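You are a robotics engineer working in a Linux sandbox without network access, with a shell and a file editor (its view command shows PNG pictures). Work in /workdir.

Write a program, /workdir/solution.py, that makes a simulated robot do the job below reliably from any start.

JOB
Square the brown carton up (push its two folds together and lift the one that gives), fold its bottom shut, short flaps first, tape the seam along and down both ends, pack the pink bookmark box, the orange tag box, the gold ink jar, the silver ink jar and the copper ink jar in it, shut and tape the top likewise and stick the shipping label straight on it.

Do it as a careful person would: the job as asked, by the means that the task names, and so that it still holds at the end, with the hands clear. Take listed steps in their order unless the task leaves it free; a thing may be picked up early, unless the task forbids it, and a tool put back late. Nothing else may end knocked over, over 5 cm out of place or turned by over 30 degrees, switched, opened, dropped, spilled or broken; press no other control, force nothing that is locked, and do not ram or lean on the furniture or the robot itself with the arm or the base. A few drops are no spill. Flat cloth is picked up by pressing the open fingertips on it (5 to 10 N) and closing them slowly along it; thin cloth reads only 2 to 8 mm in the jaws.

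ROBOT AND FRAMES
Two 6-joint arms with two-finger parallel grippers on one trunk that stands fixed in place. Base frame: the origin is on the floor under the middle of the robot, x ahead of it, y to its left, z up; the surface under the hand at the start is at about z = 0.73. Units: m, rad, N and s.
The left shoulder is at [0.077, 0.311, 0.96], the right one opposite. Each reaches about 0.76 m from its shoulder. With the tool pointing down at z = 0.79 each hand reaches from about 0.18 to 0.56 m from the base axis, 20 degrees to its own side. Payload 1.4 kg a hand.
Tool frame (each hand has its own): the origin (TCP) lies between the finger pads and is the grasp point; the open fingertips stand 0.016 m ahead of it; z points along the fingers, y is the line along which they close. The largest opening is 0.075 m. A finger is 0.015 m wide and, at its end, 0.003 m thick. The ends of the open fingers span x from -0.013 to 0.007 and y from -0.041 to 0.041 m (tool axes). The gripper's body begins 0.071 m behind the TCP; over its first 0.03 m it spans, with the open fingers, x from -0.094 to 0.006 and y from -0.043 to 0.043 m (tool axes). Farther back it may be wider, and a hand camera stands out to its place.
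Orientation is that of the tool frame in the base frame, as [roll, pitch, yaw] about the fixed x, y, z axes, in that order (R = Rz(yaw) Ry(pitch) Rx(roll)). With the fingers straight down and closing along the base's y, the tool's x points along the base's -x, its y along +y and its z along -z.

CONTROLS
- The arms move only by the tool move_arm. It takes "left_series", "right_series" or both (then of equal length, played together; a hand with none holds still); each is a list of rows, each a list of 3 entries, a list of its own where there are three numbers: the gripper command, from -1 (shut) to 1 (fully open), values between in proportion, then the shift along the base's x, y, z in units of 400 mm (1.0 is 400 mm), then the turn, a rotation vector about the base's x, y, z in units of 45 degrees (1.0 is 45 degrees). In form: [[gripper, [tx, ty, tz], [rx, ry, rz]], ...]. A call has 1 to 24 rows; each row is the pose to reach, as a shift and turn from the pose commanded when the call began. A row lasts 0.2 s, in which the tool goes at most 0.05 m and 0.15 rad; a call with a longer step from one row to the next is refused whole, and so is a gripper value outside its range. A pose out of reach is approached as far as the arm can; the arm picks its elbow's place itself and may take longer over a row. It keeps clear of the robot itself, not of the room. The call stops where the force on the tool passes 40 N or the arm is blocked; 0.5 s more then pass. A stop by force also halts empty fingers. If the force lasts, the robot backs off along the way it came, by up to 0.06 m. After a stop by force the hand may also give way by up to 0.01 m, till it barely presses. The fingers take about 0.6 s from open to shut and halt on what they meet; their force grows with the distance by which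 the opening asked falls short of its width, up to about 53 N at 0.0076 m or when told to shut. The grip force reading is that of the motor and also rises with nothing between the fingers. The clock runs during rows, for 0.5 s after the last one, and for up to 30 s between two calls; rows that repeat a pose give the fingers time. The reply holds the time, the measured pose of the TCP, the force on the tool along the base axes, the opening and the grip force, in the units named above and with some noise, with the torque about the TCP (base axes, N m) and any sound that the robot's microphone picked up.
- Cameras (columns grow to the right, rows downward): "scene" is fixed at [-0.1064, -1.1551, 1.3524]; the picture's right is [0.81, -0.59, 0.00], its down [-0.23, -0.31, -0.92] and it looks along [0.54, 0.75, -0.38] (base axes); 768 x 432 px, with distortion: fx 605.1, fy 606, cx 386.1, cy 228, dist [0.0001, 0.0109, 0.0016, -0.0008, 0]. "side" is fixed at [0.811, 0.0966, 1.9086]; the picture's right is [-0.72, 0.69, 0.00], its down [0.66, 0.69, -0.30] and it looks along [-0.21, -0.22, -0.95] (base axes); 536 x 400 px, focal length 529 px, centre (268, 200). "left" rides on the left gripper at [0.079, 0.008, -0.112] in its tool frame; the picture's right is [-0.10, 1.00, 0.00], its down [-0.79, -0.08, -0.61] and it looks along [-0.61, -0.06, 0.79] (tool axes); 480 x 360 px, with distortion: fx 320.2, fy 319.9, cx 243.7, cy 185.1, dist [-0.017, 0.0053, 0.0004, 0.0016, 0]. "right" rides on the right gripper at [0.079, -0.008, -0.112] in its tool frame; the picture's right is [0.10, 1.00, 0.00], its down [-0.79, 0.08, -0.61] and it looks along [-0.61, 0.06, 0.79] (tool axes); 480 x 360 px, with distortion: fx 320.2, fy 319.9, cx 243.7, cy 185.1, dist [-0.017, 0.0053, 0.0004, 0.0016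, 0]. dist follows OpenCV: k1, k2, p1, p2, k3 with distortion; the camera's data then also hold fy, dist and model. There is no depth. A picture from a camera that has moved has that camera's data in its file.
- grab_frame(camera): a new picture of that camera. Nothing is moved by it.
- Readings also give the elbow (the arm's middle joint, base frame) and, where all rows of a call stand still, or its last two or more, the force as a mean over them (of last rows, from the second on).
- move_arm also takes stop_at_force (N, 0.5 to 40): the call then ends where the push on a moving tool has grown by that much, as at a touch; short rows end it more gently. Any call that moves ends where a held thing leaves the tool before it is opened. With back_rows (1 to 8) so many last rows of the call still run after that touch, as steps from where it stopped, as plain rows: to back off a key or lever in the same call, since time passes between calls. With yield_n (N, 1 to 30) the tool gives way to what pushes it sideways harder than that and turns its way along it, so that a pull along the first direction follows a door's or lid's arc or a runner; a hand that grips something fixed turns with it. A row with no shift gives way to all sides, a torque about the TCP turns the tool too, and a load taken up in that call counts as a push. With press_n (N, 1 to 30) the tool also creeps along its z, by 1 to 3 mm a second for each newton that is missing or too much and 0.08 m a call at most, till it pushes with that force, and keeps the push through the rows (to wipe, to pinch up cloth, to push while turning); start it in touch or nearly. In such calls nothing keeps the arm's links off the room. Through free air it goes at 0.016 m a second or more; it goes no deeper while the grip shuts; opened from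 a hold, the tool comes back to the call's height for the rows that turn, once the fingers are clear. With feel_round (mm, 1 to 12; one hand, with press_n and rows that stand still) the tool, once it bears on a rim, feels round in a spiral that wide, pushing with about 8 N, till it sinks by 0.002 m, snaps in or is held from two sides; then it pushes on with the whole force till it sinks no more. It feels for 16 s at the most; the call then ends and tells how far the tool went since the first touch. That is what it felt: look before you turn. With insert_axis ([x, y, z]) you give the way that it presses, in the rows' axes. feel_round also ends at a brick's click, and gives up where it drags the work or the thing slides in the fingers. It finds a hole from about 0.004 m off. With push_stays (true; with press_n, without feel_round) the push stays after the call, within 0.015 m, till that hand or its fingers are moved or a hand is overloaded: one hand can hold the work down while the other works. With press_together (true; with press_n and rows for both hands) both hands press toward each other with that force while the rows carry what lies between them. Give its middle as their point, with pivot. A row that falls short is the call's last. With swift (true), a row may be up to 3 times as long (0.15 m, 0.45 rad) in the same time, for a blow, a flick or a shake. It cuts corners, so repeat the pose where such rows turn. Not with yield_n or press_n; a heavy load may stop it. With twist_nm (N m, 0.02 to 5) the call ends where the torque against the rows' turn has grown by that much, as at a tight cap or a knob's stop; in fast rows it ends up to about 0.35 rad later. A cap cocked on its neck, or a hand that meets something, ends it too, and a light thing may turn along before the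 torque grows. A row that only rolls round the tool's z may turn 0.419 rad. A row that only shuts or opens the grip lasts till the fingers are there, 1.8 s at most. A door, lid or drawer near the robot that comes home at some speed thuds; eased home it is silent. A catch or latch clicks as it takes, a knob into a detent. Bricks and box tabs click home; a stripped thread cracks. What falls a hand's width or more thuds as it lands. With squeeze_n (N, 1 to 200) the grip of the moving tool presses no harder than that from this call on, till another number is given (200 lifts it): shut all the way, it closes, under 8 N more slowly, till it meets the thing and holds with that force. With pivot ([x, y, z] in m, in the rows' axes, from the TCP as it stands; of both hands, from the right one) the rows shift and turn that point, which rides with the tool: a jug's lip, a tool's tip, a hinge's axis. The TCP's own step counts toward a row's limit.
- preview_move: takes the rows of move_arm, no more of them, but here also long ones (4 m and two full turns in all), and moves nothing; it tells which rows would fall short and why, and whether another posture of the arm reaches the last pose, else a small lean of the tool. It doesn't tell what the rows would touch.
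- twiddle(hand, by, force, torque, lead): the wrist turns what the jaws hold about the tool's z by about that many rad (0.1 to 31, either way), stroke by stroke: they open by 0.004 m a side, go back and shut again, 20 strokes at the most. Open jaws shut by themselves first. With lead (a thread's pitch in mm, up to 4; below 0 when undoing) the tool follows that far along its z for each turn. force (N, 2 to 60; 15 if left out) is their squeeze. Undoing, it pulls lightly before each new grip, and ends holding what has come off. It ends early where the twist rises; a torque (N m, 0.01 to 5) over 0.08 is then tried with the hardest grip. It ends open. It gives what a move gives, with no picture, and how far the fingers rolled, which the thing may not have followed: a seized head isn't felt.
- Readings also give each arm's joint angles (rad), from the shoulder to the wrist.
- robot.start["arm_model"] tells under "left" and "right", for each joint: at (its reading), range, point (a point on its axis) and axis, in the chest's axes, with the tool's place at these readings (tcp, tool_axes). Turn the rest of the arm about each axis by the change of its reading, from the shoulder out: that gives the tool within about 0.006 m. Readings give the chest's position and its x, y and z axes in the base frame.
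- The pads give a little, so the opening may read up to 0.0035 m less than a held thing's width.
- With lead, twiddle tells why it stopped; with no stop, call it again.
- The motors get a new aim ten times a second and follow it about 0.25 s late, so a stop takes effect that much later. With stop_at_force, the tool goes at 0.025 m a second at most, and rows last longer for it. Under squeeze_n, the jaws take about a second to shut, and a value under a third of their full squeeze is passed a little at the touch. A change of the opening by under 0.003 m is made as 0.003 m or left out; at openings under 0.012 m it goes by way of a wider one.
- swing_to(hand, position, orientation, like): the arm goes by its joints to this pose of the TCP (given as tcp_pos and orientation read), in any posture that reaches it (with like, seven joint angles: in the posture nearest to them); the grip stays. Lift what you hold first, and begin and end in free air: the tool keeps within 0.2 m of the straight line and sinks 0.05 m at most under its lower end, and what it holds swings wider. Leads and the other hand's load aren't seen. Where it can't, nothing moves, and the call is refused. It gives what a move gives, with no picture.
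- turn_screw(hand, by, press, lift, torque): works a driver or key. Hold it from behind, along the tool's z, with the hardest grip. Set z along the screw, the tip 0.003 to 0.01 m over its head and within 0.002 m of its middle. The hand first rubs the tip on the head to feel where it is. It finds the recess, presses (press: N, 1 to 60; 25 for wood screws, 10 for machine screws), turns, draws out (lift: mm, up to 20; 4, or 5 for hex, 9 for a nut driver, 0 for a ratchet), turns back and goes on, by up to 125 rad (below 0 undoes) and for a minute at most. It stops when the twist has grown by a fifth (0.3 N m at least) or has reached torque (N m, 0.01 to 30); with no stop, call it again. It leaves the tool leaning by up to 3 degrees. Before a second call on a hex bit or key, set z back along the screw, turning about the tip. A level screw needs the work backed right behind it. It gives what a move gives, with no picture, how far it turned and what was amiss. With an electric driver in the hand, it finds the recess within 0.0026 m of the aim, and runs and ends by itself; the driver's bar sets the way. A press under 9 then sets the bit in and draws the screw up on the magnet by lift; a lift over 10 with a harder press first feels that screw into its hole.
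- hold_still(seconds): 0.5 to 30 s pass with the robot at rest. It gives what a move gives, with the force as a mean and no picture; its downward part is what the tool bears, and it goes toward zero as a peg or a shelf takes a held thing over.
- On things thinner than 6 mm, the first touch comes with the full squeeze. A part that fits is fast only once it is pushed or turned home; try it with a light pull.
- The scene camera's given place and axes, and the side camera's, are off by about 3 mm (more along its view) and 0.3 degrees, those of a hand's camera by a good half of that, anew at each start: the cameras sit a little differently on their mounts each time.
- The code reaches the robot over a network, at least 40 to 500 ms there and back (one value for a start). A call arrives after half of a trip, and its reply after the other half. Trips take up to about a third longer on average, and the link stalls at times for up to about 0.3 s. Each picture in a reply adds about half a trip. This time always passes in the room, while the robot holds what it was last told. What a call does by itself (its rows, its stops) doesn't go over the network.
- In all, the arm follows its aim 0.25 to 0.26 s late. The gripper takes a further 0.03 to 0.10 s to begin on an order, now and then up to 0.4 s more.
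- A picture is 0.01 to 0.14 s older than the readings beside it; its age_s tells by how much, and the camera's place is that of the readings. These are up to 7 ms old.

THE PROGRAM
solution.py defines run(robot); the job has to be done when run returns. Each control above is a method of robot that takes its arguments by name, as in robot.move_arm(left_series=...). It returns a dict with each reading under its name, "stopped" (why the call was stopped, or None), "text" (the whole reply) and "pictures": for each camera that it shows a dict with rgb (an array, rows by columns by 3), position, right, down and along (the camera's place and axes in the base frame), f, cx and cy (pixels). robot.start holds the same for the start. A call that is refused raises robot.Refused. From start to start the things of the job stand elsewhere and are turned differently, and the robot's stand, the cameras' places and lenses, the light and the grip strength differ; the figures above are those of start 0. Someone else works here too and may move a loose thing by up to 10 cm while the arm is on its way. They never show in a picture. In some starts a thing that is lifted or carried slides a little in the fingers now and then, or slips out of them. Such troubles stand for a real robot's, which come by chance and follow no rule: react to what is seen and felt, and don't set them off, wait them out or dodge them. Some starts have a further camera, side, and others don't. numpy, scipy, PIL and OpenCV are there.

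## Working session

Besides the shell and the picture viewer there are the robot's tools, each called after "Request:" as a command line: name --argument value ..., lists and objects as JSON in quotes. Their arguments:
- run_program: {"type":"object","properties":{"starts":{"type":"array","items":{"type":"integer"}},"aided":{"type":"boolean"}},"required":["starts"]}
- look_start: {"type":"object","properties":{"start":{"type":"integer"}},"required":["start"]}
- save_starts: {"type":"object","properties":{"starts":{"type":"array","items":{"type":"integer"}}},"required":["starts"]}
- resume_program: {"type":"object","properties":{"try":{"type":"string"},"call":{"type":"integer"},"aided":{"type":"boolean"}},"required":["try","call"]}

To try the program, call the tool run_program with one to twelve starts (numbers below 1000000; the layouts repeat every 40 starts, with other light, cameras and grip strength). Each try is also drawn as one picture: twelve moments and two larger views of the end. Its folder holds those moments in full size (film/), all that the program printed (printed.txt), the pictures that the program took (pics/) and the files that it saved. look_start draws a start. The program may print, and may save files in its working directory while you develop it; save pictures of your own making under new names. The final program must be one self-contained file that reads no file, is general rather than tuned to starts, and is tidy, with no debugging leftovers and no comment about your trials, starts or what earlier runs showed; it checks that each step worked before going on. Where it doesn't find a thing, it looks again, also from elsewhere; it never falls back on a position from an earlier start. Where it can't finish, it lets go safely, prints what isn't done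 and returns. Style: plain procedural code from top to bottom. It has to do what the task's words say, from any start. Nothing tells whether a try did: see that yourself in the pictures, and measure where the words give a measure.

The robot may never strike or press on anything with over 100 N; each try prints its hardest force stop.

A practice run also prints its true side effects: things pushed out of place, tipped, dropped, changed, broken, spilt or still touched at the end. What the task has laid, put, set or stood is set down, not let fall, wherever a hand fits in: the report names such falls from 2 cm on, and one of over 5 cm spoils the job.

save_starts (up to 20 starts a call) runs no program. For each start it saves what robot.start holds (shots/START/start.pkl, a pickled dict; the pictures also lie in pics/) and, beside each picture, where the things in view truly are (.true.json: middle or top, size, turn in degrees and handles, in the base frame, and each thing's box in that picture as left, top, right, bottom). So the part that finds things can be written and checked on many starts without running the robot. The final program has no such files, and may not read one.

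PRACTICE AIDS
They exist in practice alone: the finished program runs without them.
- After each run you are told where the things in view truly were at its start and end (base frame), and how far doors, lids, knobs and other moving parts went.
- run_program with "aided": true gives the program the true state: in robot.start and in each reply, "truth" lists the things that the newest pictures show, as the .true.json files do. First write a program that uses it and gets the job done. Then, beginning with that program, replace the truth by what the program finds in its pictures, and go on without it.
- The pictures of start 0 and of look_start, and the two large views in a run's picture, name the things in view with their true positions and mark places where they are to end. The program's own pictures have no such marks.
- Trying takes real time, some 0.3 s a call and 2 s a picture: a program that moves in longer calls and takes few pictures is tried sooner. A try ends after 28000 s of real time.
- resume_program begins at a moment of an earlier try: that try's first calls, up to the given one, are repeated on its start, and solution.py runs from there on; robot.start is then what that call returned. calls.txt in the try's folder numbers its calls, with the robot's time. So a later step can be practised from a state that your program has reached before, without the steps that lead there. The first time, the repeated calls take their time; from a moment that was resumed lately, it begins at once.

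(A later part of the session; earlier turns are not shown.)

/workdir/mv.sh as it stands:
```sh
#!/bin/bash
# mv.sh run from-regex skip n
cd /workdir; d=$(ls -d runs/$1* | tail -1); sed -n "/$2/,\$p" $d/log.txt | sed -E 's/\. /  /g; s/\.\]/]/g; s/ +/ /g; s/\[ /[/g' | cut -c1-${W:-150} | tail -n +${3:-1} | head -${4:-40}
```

View /workdir/v/a.png

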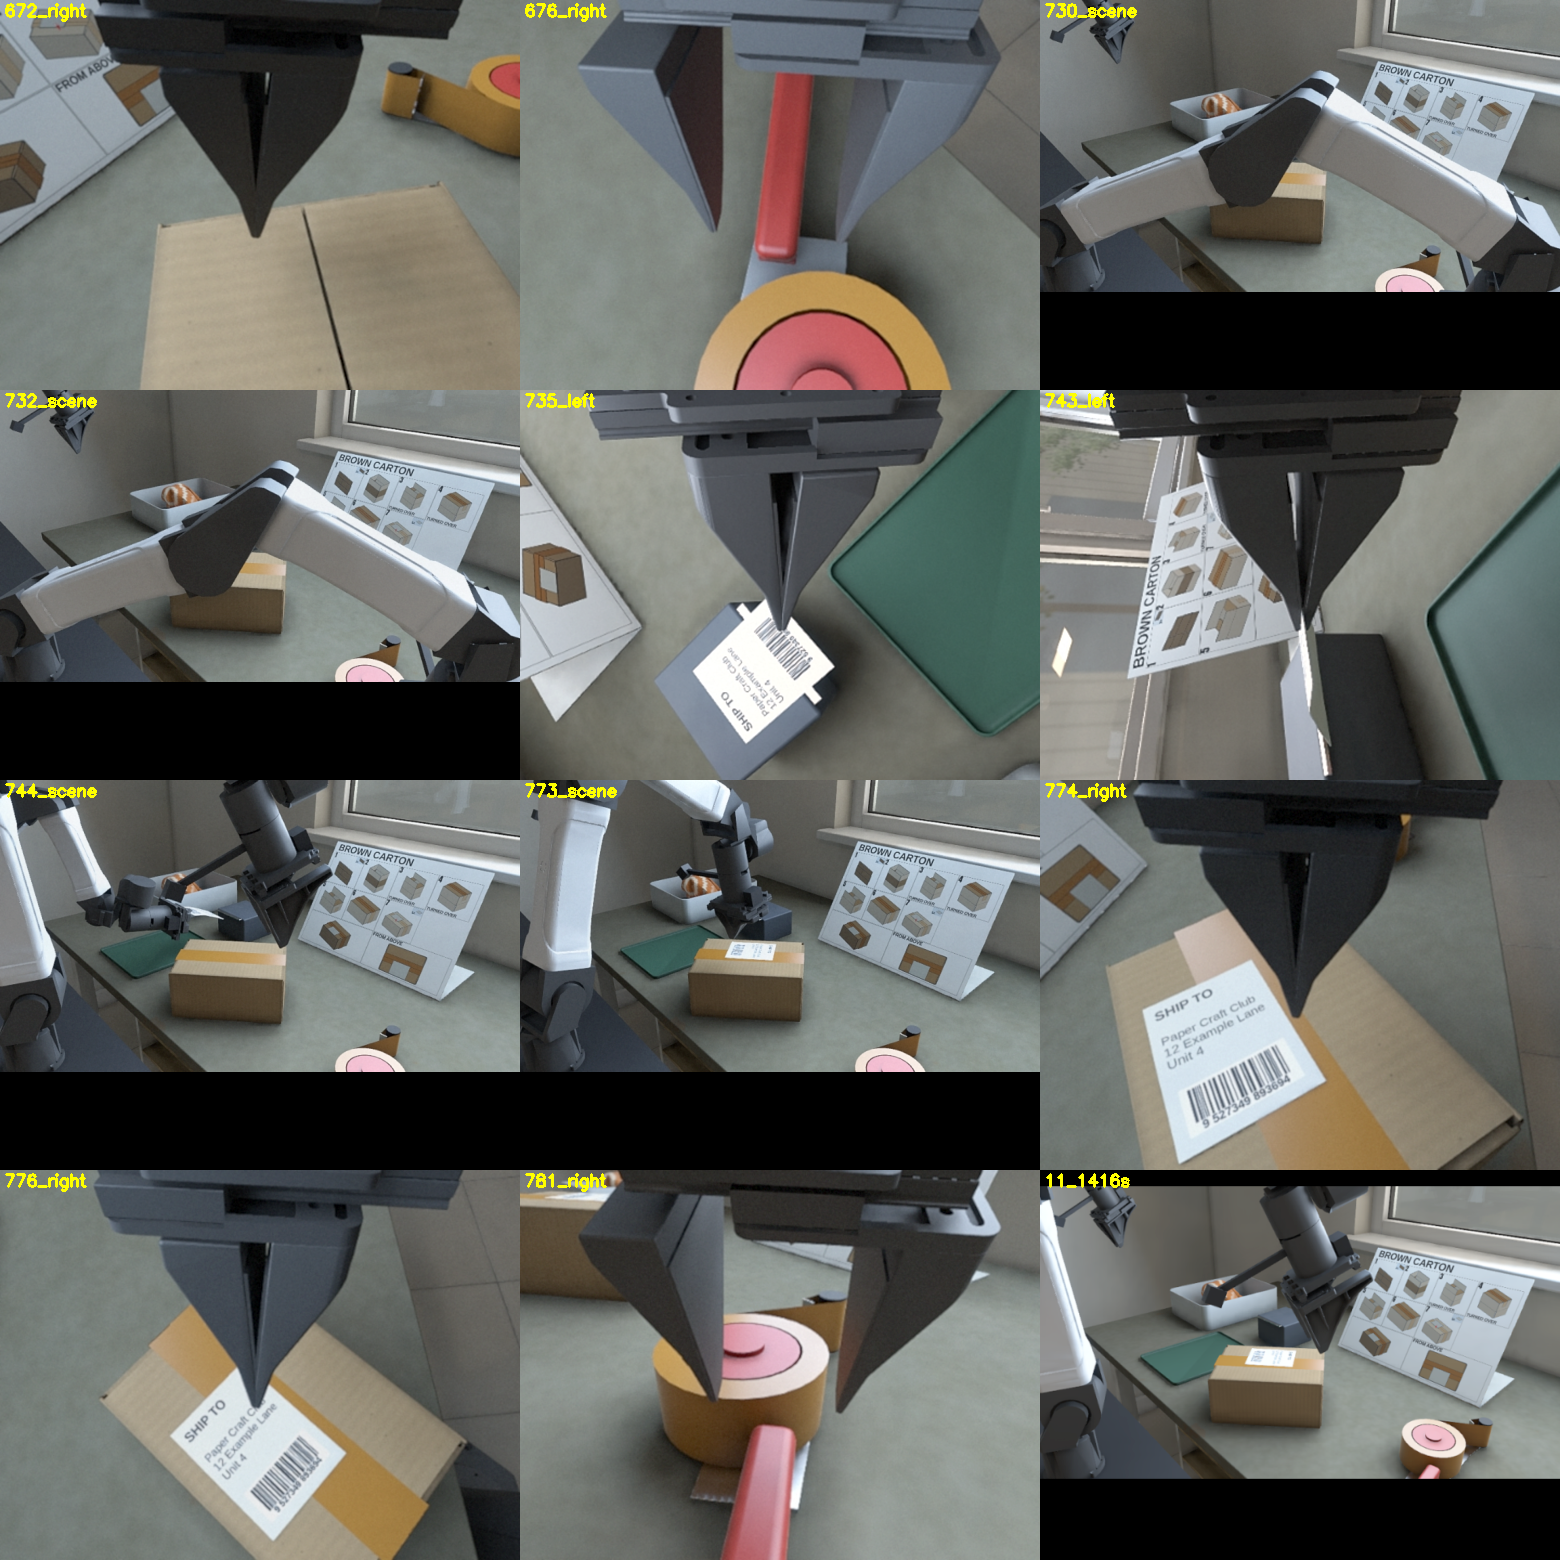

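```bash
cd /workdir && ./mv.sh 078 'MARK shut' 8 130 | grep -E "off|heard|MARK|^ #6(5[89]|6)" | cut -c1-90; cat runs/078_start77/printed.txt | head -5; grep -c . runs/078_start77/calls.txt
```

```text
 ! heard: rip
 off 0 level 0 sunk -2 miss [2 3 -5] F [11 0 -4]
 ! heard: snap, rip
 off 18 level 0 sunk -0 miss [0 2 -4] F [6 0 -6]
 off 34 level 0 sunk -0 miss [0 2 -5] F [6 -0 -7]
 ! heard: rip
 off 41 level 0 sunk -4 miss [4 3 -4] F [8 1 -4]
 off 46 level 0 sunk -4 miss [4 2 -7] F [3 -1 -6]
 off 50 level 0 sunk -4 miss [4 2 -7] F [3 -1 -6]
 off 54 level 0 sunk -3 miss [3 1 -6] F [3 -0 -5]
 off 59 level 0 sunk 5 miss [-5 1 -3] F [2 -0 -4]
 off 64 level 0 sunk 26 miss [-26 -4 -3] F [1 -0 -5]
 ! heard: rip
 off 0 level 0 sunk 3 miss [-22 -4 -3] F [4 1 3]
 off 4 level 0 sunk 3 miss [-18 -5 -3] F [4 1 6]
 off 30 level 0 sunk 2 miss [0 -4 -2] F [3 0 6]
 ! heard: rip
 off 70 level 0 sunk 2 miss [-2 -3 -2] F [3 0 5]
 ! heard: rip
 off 113 level 0 sunk 2 miss [-4 -4 -2] F [4 1 4]
MARK steady 647
 ! heard: rip
 off 30 level 0 sunk 1 miss [-5 -3 -1] F [1 3 4]
 ! heard: rip
 off 60 level 0 sunk 0 miss [-2 -1 -0] F [2 -0 6]
 ! heard: rip
 off 85 level 0 sunk -2 miss [2 -1 2] F [1 1 4]
 ! heard: rip
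 off 94 level 0 sunk -4 miss [5 -4 4] F [2 -1 0]
 off 98 level -1 sunk -3 miss [2 -2 3] F [3 -2 -1]
 off 103 level -1 sunk -3 miss [1 -2 3] F [2 -3 -1]
 off 108 level -1 sunk 18 miss [-11 -7 -18] F [2 -1 -4]
 ! heard: rip
 off 0 level 0 sunk 7 miss [7 -7 0] F [-4 0 -3]
 ! heard: snap
 off 3 level 4 sunk 44 miss [44 -38 23] F [-1 0 -2]
 off 15 level 12 sunk 51 miss [51 -39 34] F [-1 -1 1]
 #658 r [401 -199 848] e [8 -68 50] F [-2 2 4] w21.8/59 
 off 32 level 20 sunk 56 miss [56 -40 50] F [-2 -0 4]
 #659 r [407 -211 846] e [9 -73 65] F [-2 1 7] w21.8/59 
 off 48 level 28 sunk 61 miss [61 -42 65] F [-2 -0 7]
 #660 r [415 -187 844] e [14 -47 62] F [-0 0 5] w21.9/59 
 #661 r [372 -103 812] e [1 3 16] F [-0 -1 -4] w21.8/59 
 ! heard: rip
 #662 r [369 -112 892] e [-1 -6 5] F [2 -1 -6] w21.8/59 
 #663 l [444 -99 857] e [-1 4 -11] F [-1 -0 -2] w0.0/8 
heard ripsnap, ripripripripripripripripripripsnaprip
 #664 l [385 355 994] e [0 -2 4] F [2 0 2] w0.0/7 
 #665 r [655 -407 1019] e [244 228 236] F [-4 1 -6] w21.8/59 
 ! heard: snap
 #666 r [412 -641 795] e [1 -7 12] F [0 0 -4] w21.8/59 
 #667 r [409 -635 759] e [-2 -0 4] F [1 -1 -3] w21.8/59 
 #668 r [407 -636 744] e [-4 -2 1] F [-2 1 3] w21.8/58 
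 #669 r [408 -636 745] e [-3 -2 2] F [1 -1 -0] w49.8/0 
MARK shutting and taping the top 672
MARK over 690
The carton is packed, taped and labelled.
736
```

View /workdir/runs/078_start77/film.png

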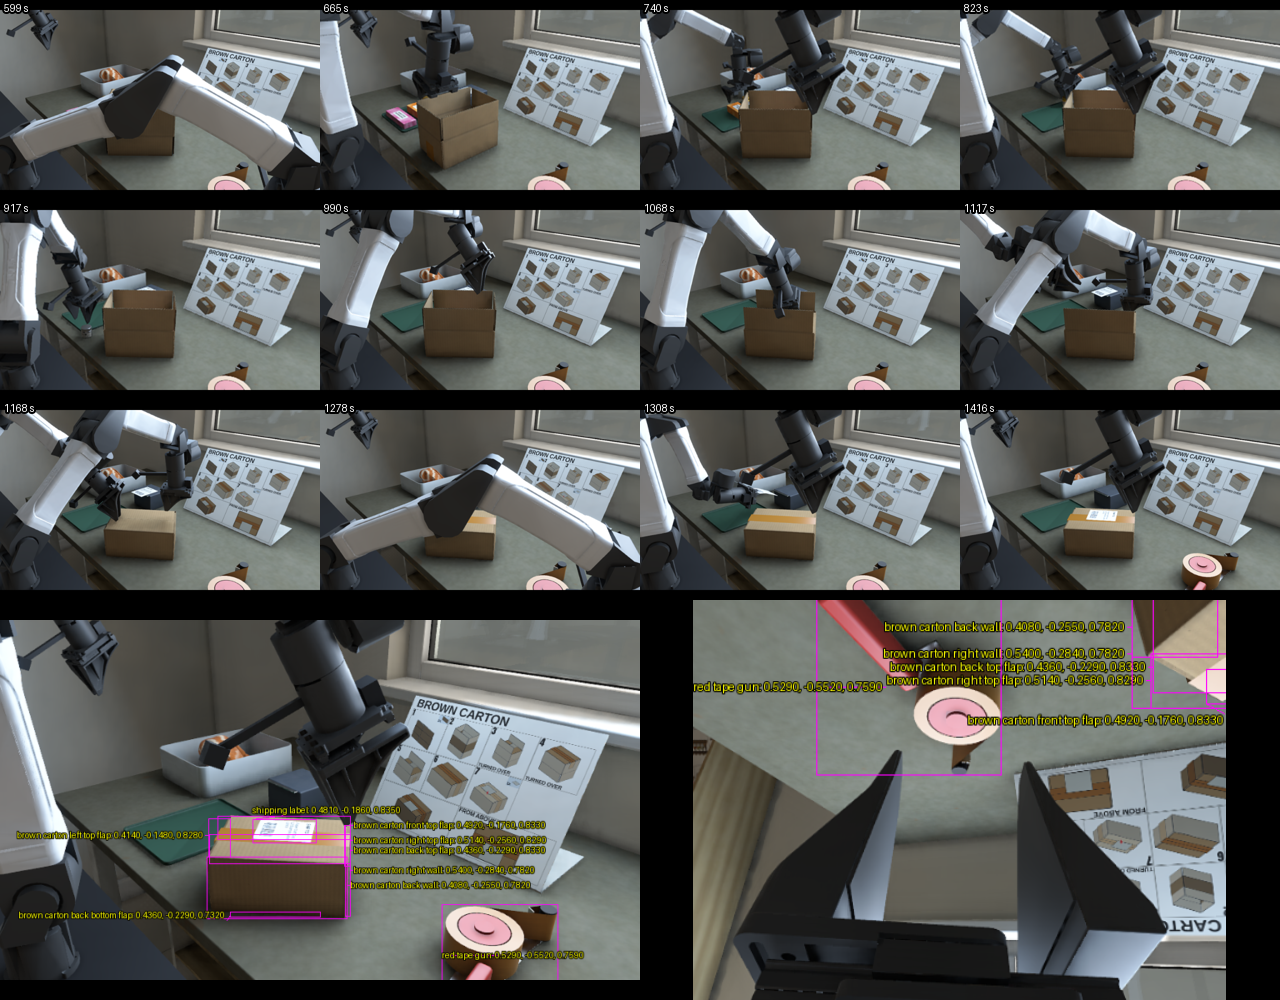

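```bash
cd /workdir && ls && wc -l src/*.py exp/*.py && ./mv.sh 078 'MARK shut' 8 130
```

```text
__pycache__
cl.sh
exp
last.sh
lg.sh
m.sh
mk.sh
mv.sh
old
pics
r.sh
runs
shots
solution.py
src
start0
tools
v
   545 src/base.py
    69 src/carton.py
    74 src/dbg.py
   186 src/flaps.py
   152 src/gun.py
    75 src/label.py
    69 src/main.py
   174 src/pack.py
   221 src/see.py
    90 src/square.py
   141 src/survey.py
   214 src/things.py
   107 src/turn.py
    10 exp/a1.py
     7 exp/a10.py
    10 exp/a2.py
    16 exp/a3.py
    33 exp/a4.py
    13 exp/a5.py
    13 exp/a6.py
    14 exp/a7.py
     8 exp/a8.py
    20 exp/a9.py
    19 exp/c1.py
    10 exp/c2.py
    53 exp/common.py
    23 exp/e1.py
    36 exp/e2.py
    19 exp/e3.py
    35 exp/e4.py
    23 exp/e5.py
    27 exp/f1.py
     8 exp/full.py
    13 exp/g1.py
    28 exp/g2.py
    20 exp/g3.py
    20 exp/p1.py
     8 exp/res.py
    25 exp/s1.py
    10 exp/s2.py
    15 exp/s3.py
    37 exp/s4.py
    44 exp/s5.py
    43 exp/s6.py
    38 exp/s7.py
    40 exp/s8.py
    49 exp/s9.py
    72 exp/view.py
  2976 total
 #621 r [409 -642 743] e [0 1 0] F [-0 1 2] w21.8/59 
 #622 r [410 -640 779] e [1 4 -4] F [0 0 -6] w21.8/59 
travel right 0.004 [0.013 0.043]
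 #623 r [529 -328 888] e [-43 4 48] F [5 -3 -2] w21.8/58 
 #624 r [572 -330 843] e [-0 2 3] F [0 0 -2] w21.8/59 
 #625 r [560 -322 783] e [-2 -0 3] F [-4 3 -4] w21.8/60 
 #626 r [565 -320 785] e [3 1 4] F [-4 3 -6] w21.8/59 
 #627 r [547 -302 774] e [0 2 -6] F [6 -3 -4] w21.8/59 
 #628 r [545 -298 775] e [3 1 -5] F [7 -8 -4] w21.8/59 
 ! heard: rip
 off 0 level 0 sunk -2 miss [2 3 -5] F [11 0 -4]
 #629 r [544 -298 794] e [2 1 -4] F [4 -4 -6] w21.8/59 
 ! heard: snap, rip
 off 18 level 0 sunk -0 miss [0 2 -4] F [6 0 -6]
 #630 r [543 -297 809] e [2 1 -5] F [4 -5 -7] w21.8/59 
 off 34 level 0 sunk -0 miss [0 2 -5] F [6 -0 -7]
 #631 r [547 -300 818] e [5 -1 -4] F [6 -5 -4] w21.8/59 
 ! heard: rip
 off 41 level 0 sunk -4 miss [4 3 -4] F [8 1 -4]
 #632 r [546 -300 819] e [4 -1 -7] F [1 -2 -6] w21.8/59 
 off 46 level 0 sunk -4 miss [4 2 -7] F [3 -1 -6]
 #633 r [546 -301 823] e [4 -2 -7] F [2 -3 -6] w21.8/58 
 off 50 level 0 sunk -4 miss [4 2 -7] F [3 -1 -6]
 #634 r [545 -300 829] e [3 -1 -6] F [2 -2 -5] w21.8/59 
 off 54 level 0 sunk -3 miss [3 1 -6] F [3 -0 -5]
 #635 r [539 -295 836] e [-3 4 -3] F [1 -2 -4] w21.8/59 
 off 59 level 0 sunk 5 miss [-5 1 -3] F [2 -0 -4]
 #636 r [521 -282 841] e [-20 17 -3] F [0 -0 -5] w21.8/59 
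 off 64 level 0 sunk 26 miss [-26 -4 -3] F [1 -0 -5]
 #637 r [516 -276 839] e [-18 14 -3] F [4 -2 3] w21.8/59 
 ! heard: rip
 off 0 level 0 sunk 3 miss [-22 -4 -3] F [4 1 3]
 #638 r [515 -276 838] e [-16 11 -3] F [3 -2 6] w21.8/58 
 off 4 level 0 sunk 3 miss [-18 -5 -3] F [4 1 6]
 #639 r [511 -270 839] e [-3 -2 -2] F [2 -2 6] w21.8/59 
 off 30 level 0 sunk 2 miss [0 -4 -2] F [3 0 6]
 #640 r [483 -238 839] e [-4 -0 -2] F [2 -2 5] w21.8/59 
 ! heard: rip
 off 70 level 0 sunk 2 miss [-2 -3 -2] F [3 0 5]
 #641 r [453 -205 839] e [-6 0 -2] F [3 -2 4] w21.8/60 
 ! heard: rip
 off 113 level 0 sunk 2 miss [-4 -4 -2] F [4 1 4]
 #642 l [390 -141 853] e [-10 0 -13] F [2 -4 -1] w30.3/0 
bear left cost 0.8
travel left 0.0 [0.017 0.03 ]
 #643 l [447 -105 878] e [2 -2 4] F [-5 3 0] w0.0/7 
 #644 l [447 -103 874] e [1 0 1] F [0 -0 1] w0.0/7 
 #645 l [445 -102 844] e [-0 1 2] F [1 0 1] w0.0/8 
 #646 l [443 -100 830] e [-2 3 -8] F [2 -1 11] w0.0/7 
MARK steady 647
 #648 r [433 -181 840] e [-5 1 -1] F [3 1 4] w21.8/59 
 ! heard: rip
 off 30 level 0 sunk 1 miss [-5 -3 -1] F [1 3 4]
 #649 r [417 -160 841] e [-2 0 -0] F [1 -1 6] w21.8/59 
 ! heard: rip
 off 60 level 0 sunk 0 miss [-2 -1 -0] F [2 -0 6]
 #650 r [402 -144 843] e [0 -2 2] F [2 -0 4] w21.8/60 
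 ! heard: rip
 off 85 level 0 sunk -2 miss [2 -1 2] F [1 1 4]
 #651 r [397 -142 845] e [1 -7 4] F [1 -2 0] w21.8/59 
 ! heard: rip
 off 94 level 0 sunk -4 miss [5 -4 4] F [2 -1 0]
 #652 r [393 -135 844] e [-0 -3 3] F [0 -4 -1] w21.8/59 
 off 98 level -1 sunk -3 miss [2 -2 3] F [3 -2 -1]
 #653 r [390 -130 844] e [-0 -2 3] F [-1 -3 -1] w21.8/59 
 off 103 level -1 sunk -3 miss [1 -2 3] F [2 -3 -1]
 #654 r [375 -122 823] e [-13 3 -18] F [1 -2 -4] w21.8/59 
 off 108 level -1 sunk 18 miss [-11 -7 -18] F [2 -1 -4]
 #655 r [379 -126 830] e [-1 -10 0] F [-2 3 -3] w21.8/59 
 ! heard: rip
 off 0 level 0 sunk 7 miss [7 -7 0] F [-4 0 -3]
 #656 r [383 -178 849] e [1 -58 23] F [-0 1 -2] w21.8/59 
 ! heard: snap
 off 3 level 4 sunk 44 miss [44 -38 23] F [-1 0 -2]
 #657 r [393 -189 849] e [5 -64 34] F [-2 0 1] w21.8/59 
 off 15 level 12 sunk 51 miss [51 -39 34] F [-1 -1 1]
 #658 r [401 -199 848] e [8 -68 50] F [-2 2 4] w21.8/59 
 off 32 level 20 sunk 56 miss [56 -40 50] F [-2 -0 4]
 #659 r [407 -211 846] e [9 -73 65] F [-2 1 7] w21.8/59 
 off 48 level 28 sunk 61 miss [61 -42 65] F [-2 -0 7]
 #660 r [415 -187 844] e [14 -47 62] F [-0 0 5] w21.9/59 
 #661 r [372 -103 812] e [1 3 16] F [-0 -1 -4] w21.8/59 
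 ! heard: rip
 #662 r [369 -112 892] e [-1 -6 5] F [2 -1 -6] w21.8/59 
 #663 l [444 -99 857] e [-1 4 -11] F [-1 -0 -2] w0.0/8 
heard ripsnap, ripripripripripripripripripripsnaprip
travel left 0.008 [0.023 0.068]
 #664 l [385 355 994] e [0 -2 4] F [2 0 2] w0.0/7 
travel right 0.003 [0.042 0.013]
 #665 r [655 -407 1019] e [244 228 236] F [-4 1 -6] w21.8/59 
 ! heard: snap
 #666 r [412 -641 795] e [1 -7 12] F [0 0 -4] w21.8/59 
 #667 r [409 -635 759] e [-2 -0 4] F [1 -1 -3] w21.8/59 
 #668 r [407 -636 744] e [-4 -2 1] F [-2 1 3] w21.8/58 
 #669 r [408 -636 745] e [-3 -2 2] F [1 -1 -0] w49.8/0 
 #670 r [407 -633 797] e [-4 1 -1] F [0 1 -1] w49.8/0 
 see #671 0 ['sc'] found 0.91 [456 -206 783] yaw 131 open 90 [90 90 90 90 88 90 88 90] ERR [-7 3 0] rot [0 -0 -1] open 0 flaps [90 90 90 90 90 92 90 9
MARK shutting and taping the top 672
STEP sticking the label on 672 1279.8
 see #673 0 ['sc'] found 0.88 [456 -206 783] yaw 131 open 90 [90 90 90 90 90 90 90 90] ERR [-7 3 0] rot [0 -0 -1] open 0 flaps [90 90 90 90 90 92 90 9
travel right 0.008 [0.016 0.068]
 #674 r [357 -438 992] e [-2 2 2] F [2 -1 2] w49.8/0 
aim left 1.0 [0.37 -0.09 -0.93] 0.34
travel left 0.003 [0.068 0.027]
 #675 l [594 49 926] e [0 -4 3] F [-2 1 -1] w0.0/8 
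 fit label [0.6742 0.0451 -0.3304] found 0.84 doubt 2.1 [('left', 814)] ERR -3 5 -0
 fit label [0.787 -0.096 -0.5264] found 0.20 doubt 2.9 [('left', 342)] ERR 110 -136 -1
 fit label [0.6783 0.0594 -25.0106] found 0.16 doubt 2.3 [('left', 789)] ERR 1 19 -25
label cost 0.1 [1 0 0] [0 1 0]
travel left 0.0 [0.027 0.022]
 #677 l [589 45 805] e [0 -1 -0] F [0 -1 2] w29.9/0 
 #678 l [644 46 815] e [5 1 10] F [-2 2 3] w29.9/0 
 #679 l [640 45 807] e [1 -0 2] F [0 0 2] w29.9/0 
 #680 l [639 45 804] e [-1 0 -1] F [0 -1 2] w29.9/0 
 #681 l [639 46 806] e [-0 0 1] F [2 1 2] w0.2/59 
 #682 l [577 50 805] e [-2 4 -15] F [4 -1 -3] w0.2/59 
 #683 l [528 49 845] e [-1 3 -10] F [2 -1 -3] w0.2/59 
travel left 0.001 [0.026 0.032]
 #686 l [454 -160 914] e [-0 1 -2] F [-2 2 1] w0.2/59 
 #687 l [456 -160 917] e [2 1 2] F [-1 3 1] w0.2/59 
 #688 l [454 -161 917] e [1 -0 1] F [-1 3 0] w0.2/59 
 #689 l [454 -162 917] e [-0 -1 1] F [-0 -1 1] w0.2/59 
MARK over 690
 #691 l [456 -166 885] e [-1 -2 5] F [-1 3 2] w0.2/59 
 #692 l [455 -166 866] e [-0 -3 5] F [-2 3 3] w0.2/59 
 #693 l [454 -164 844] e [-0 -2 -4] F [1 -0 -3] w0.2/59 
 #694 l [456 -163 842] e [2 -3 3] F [-1 2 -2] w0.2/59 
 #695 l [455 -163 842] e [1 -2 3] F [2 -3 -3] w0.2/58 
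bear right cost 0.0
travel right 0.003 [0.068 0.028]
```

```bash
cd /workdir && cat src/gun.py
```

```text
# ---------------------------------------------------------------- the tape gun

ROLLER, ROLLER_RADIUS = vec(0.104, -0.051, 0), 0.012
GUN_BALLS = np.array([[0, 0, 0, 0.056], [0.104, -0.051, 0.013, 0.014], [0.104, -0.051, -0.013, 0.014], [0.08, -0.035, 0, 0.024]]
                     + [[x, -0.025, 0, 0.018] for x in (-0.125, -0.15, -0.175)])


def lying_gun(x):
    """The gun's frame: the roll's middle, x along the handle to the nose, z along the roll's axis."""
    return placed(x, TABLE + 0.029)


def gun_hold(side, slant, spot=-0.08):
    """The tool's pose on the handle, in the gun's frame; its camera is toward the nose where side is 1."""
    R = rot(EY, -slant) @ frame(-EZ, side * EX)
    return tip_at(vec(spot, -0.025, -0.016), R)


def gun_at(roller, toward, lean):
    """The gun in use: its handle leans from upright by lean, toward the wall where the tape begins."""
    G = rot(cross(toward, EZ), lean) @ np.stack([-EZ, toward, cross(toward, EZ)], 1)
    return roller - G @ ROLLER, G


def beyond(outer, inner):
    """The frame in which inner is the pose that outer is in the base frame."""
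    R = outer[1] @ inner[1].T
    return outer[0] - R @ inner[0], R


def grasp_gun(hold):
    """Takes the gun by its handle and lifts it a little."""
    open_to('right', 0.05)
    travel('right', shifted(within(lying_gun(S['at']['gun']), hold), 0.055 * EZ))
    settle('right', tries=1)
    must(recheck('gun', 'right'), 'the tape gun was moved')
    start = within(lying_gun(S['at']['gun']), hold)
    go('right', shifted(start, 0.015 * EZ), step=0.02)
    go('right', start, step=0.005)
    settle('right', tries=1)
    must(0.015 < grip('right', 0, rows=5, squeeze_n=200) < 0.028, 'the fingers missed the tape gun')
    S['hold'], S['taken']['right'] = beyond((np.zeros(3), np.eye(3)), hold), ('gun', start)
    S['held']['right'] = np.c_[S['hold'][0] + GUN_BALLS[:, :3] @ S['hold'][1].T, GUN_BALLS[:, 3]]
    S['load']['right'] = np.r_[S['hold'][0] + S['hold'][1] @ vec(-0.01, -0.015, 0), 4.5]
    S['things'].pop('gun')
    must(go('right', shifted(start, 0.04 * EZ), step=0.015), 'the tape gun slipped from the fingers')


def drop_gun(x):
    """Lays the gun down at a place and turn."""
    end = beyond(lying_gun(x), S['hold'])
    travel('right', shifted(end, 0.04 * EZ))
    go('right', shifted(end, 0.012 * EZ), step=0.02)
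    S['load']['right'] = np.zeros(4)
    go('right', end, step=0.004)
    grip('right', 0.05)
    let_off('right')
    go('right', shifted(end, 0.055 * EZ))
    note('gun', x)


def shift_gun(x):
    """Brings the gun to a place and turn, unless it lies about there."""
    for _ in range(3):
        if np.linalg.norm((S['at']['gun'] - x)[:2]) < 0.02 and abs(wrap(S['at']['gun'][2] - x[2])) < 8:
            return
        holds = [(abs(slant - 22) / 30, gun_hold(side, slant)) for side in (-1, 1) for slant in (0, 12, 22, 32)]
        way, cost = easiest('right', [(extra, [shifted(within(lying_gun(at), hold), rise * EZ) + (hold,) for at in (S['at']['gun'], x) for rise in (0.005, 0.055)])
                                      for extra, hold in holds], obstacles('gun')[1:], 0.05)
        log('shift gun', 'cost %.1f' % cost, way[0][2][1][:, 0].round(2))
        grasp_gun(way[0][2])
        drop_gun(x)
        recheck('gun', 'right')
    raise Trouble('the tape gun does not come to lie where it should')


def gun_rest():
    """Where the gun lies between its uses, so that it can be taken the right way round for taping."""
    return vec(max(0.45, S['edge'] + 0.08), min(-0.56, bench()[0][1] - 0.31), 45)


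def roller_to(place, lean, force, **kw):
    along = seam(S['carton'], 0)[1]
    if not go('right', beyond(gun_at(place, along, lean), S['hold']) + (force,), **kw):
        raise Trouble('the tape gun was stopped')
    return tip('right') - place


def roll_face(start, ahead, into, stations, edge=None):
    """Rolls along a face of the carton through stations of distance, lean and force, following the face where it is felt.
    From the distance edge on it creeps till the roller sinks round the corner, and gives the start on the next face."""
    level = 0
    for gone, lean, force in stations:
        sunk = roller_to(start + gone * ahead + level * into, lean, force * into, step=0.012) @ into
        log('     off %.0f level %.0f sunk %.0f' % (1000 * gone, 1000 * level, 1000 * sunk), 'miss', (1000 * (tip('right') - start - gone * ahead - level * into) @ shaft(S['carton'])[0]).round(0), 'F', (S['last']['right_wrist_force'] @ shaft(S['carton'])[0]).round(0))
        if edge is None or gone < edge:
            level += np.sign(sunk) * np.clip(abs(sunk) - 0.003, 0, 0.008)
        elif sunk > 0.007:
            return start + ahead * ((tip('right') - start) @ ahead) + (level + ROLLER_RADIUS) * into
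    if edge is not None:
        raise Trouble('the tape gun did not come round the carton\'s edge')
    return start + gone * ahead + level * into


def creep(start, lean, force):
    return [(start + 0.0045 * i, lean, force) for i in range(13)]


def tape(end):
    """One stroke: up the far wall, along the seam and down the near wall, where the tape is torn off."""
    grasp_gun(gun_hold(1, 22))
    (middle, along), S['heard'] = seam(S['carton'], end), ''
    S['point']['right'] = S['hold'][0] + S['hold'][1] @ ROLLER
    start = middle + (LONG / 2 + CARD + ROLLER_RADIUS) * along - 0.055 * EZ
    travel('right', beyond(gun_at(start + 0.045 * along + 0.06 * EZ, along, 0), S['hold']))
    roller_to(start + 0.03 * along, -10, 0 * EZ, step=0.02)
    settle('right', tries=1)
    roller_to(start + 0.008 * along, -10, 0 * EZ, step=0.008, rest=0)
    start = roll_face(start, EZ, -along, [(0, -10, 5), (0.018, -10, 5), (0.034, -10, 5)] + creep(0.041, -8, 2.5), 0.04)
    start = roll_face(start, -along, -EZ, [(0, -3, 5), (0.004, 0, 8), (0.03, 8, 8), (0.07, 10, 8), (0.113, 12, 8)])
    lift_off('left', 0.03 * EZ - 0.01 * along)
    stroke = [beyond(gun_at(middle - s * along + z * EZ, along, lean), S['hold']) for s, z, lean in ((0, 0.012, 12), (0.06, 0.012, 32), (0.12, 0.012, 50), (0.13, -0.06, 54))]
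    bear('left', [middle + s * along + 0.058 * cross(EZ, along) for s in (-0.085, -0.06, -0.03)], 11, [joints('right', *pose) for pose in stroke])
    mark('steady')
    start = roll_face(start, -along, -EZ, [(0.03, 23, 8), (0.06, 35, 8), (0.085, 45, 7)] + creep(0.094, 47, 4), 0.096)
    start = roll_face(start, -EZ, along, [(0, 51, 6), (0.003, 54, 6), (0.015, 54, 6), (0.032, 54, 6), (0.048, 54, 6)])
    roller_to(start - 0.004 * along, 54, 0 * EZ, rest=0)
    roller_to(start - 0.05 * along + 0.015 * EZ, 54, 0 * EZ, step=0.008)
    go('right', shifted(goal('right'), 0.09 * EZ))
    lift_off('left')
    S['point']['right'] = TIP
    log('heard', S['heard'].replace('None', ''))
    park('left')
    drop_gun(gun_rest())


def seal(end):
    """Folds the end that is up shut and tapes it."""
    flaps = range(4 * end, 4 * end + 4)
    if S['carton']['flaps'][flaps].max() < 25:
        shift_gun(gun_rest())
        stand(end)
    else:
        see_carton(flaps, 'right')
    fold_flaps(end)
    mark('shut')
    tape(end)
    see_carton(flaps[::2], 'right')
    must(S['carton']['flaps'][flaps[::2]].min() > 78, 'the tape does not hold the flaps')
    note_carton(level(bent(S['carton'], flaps, 90)))
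```

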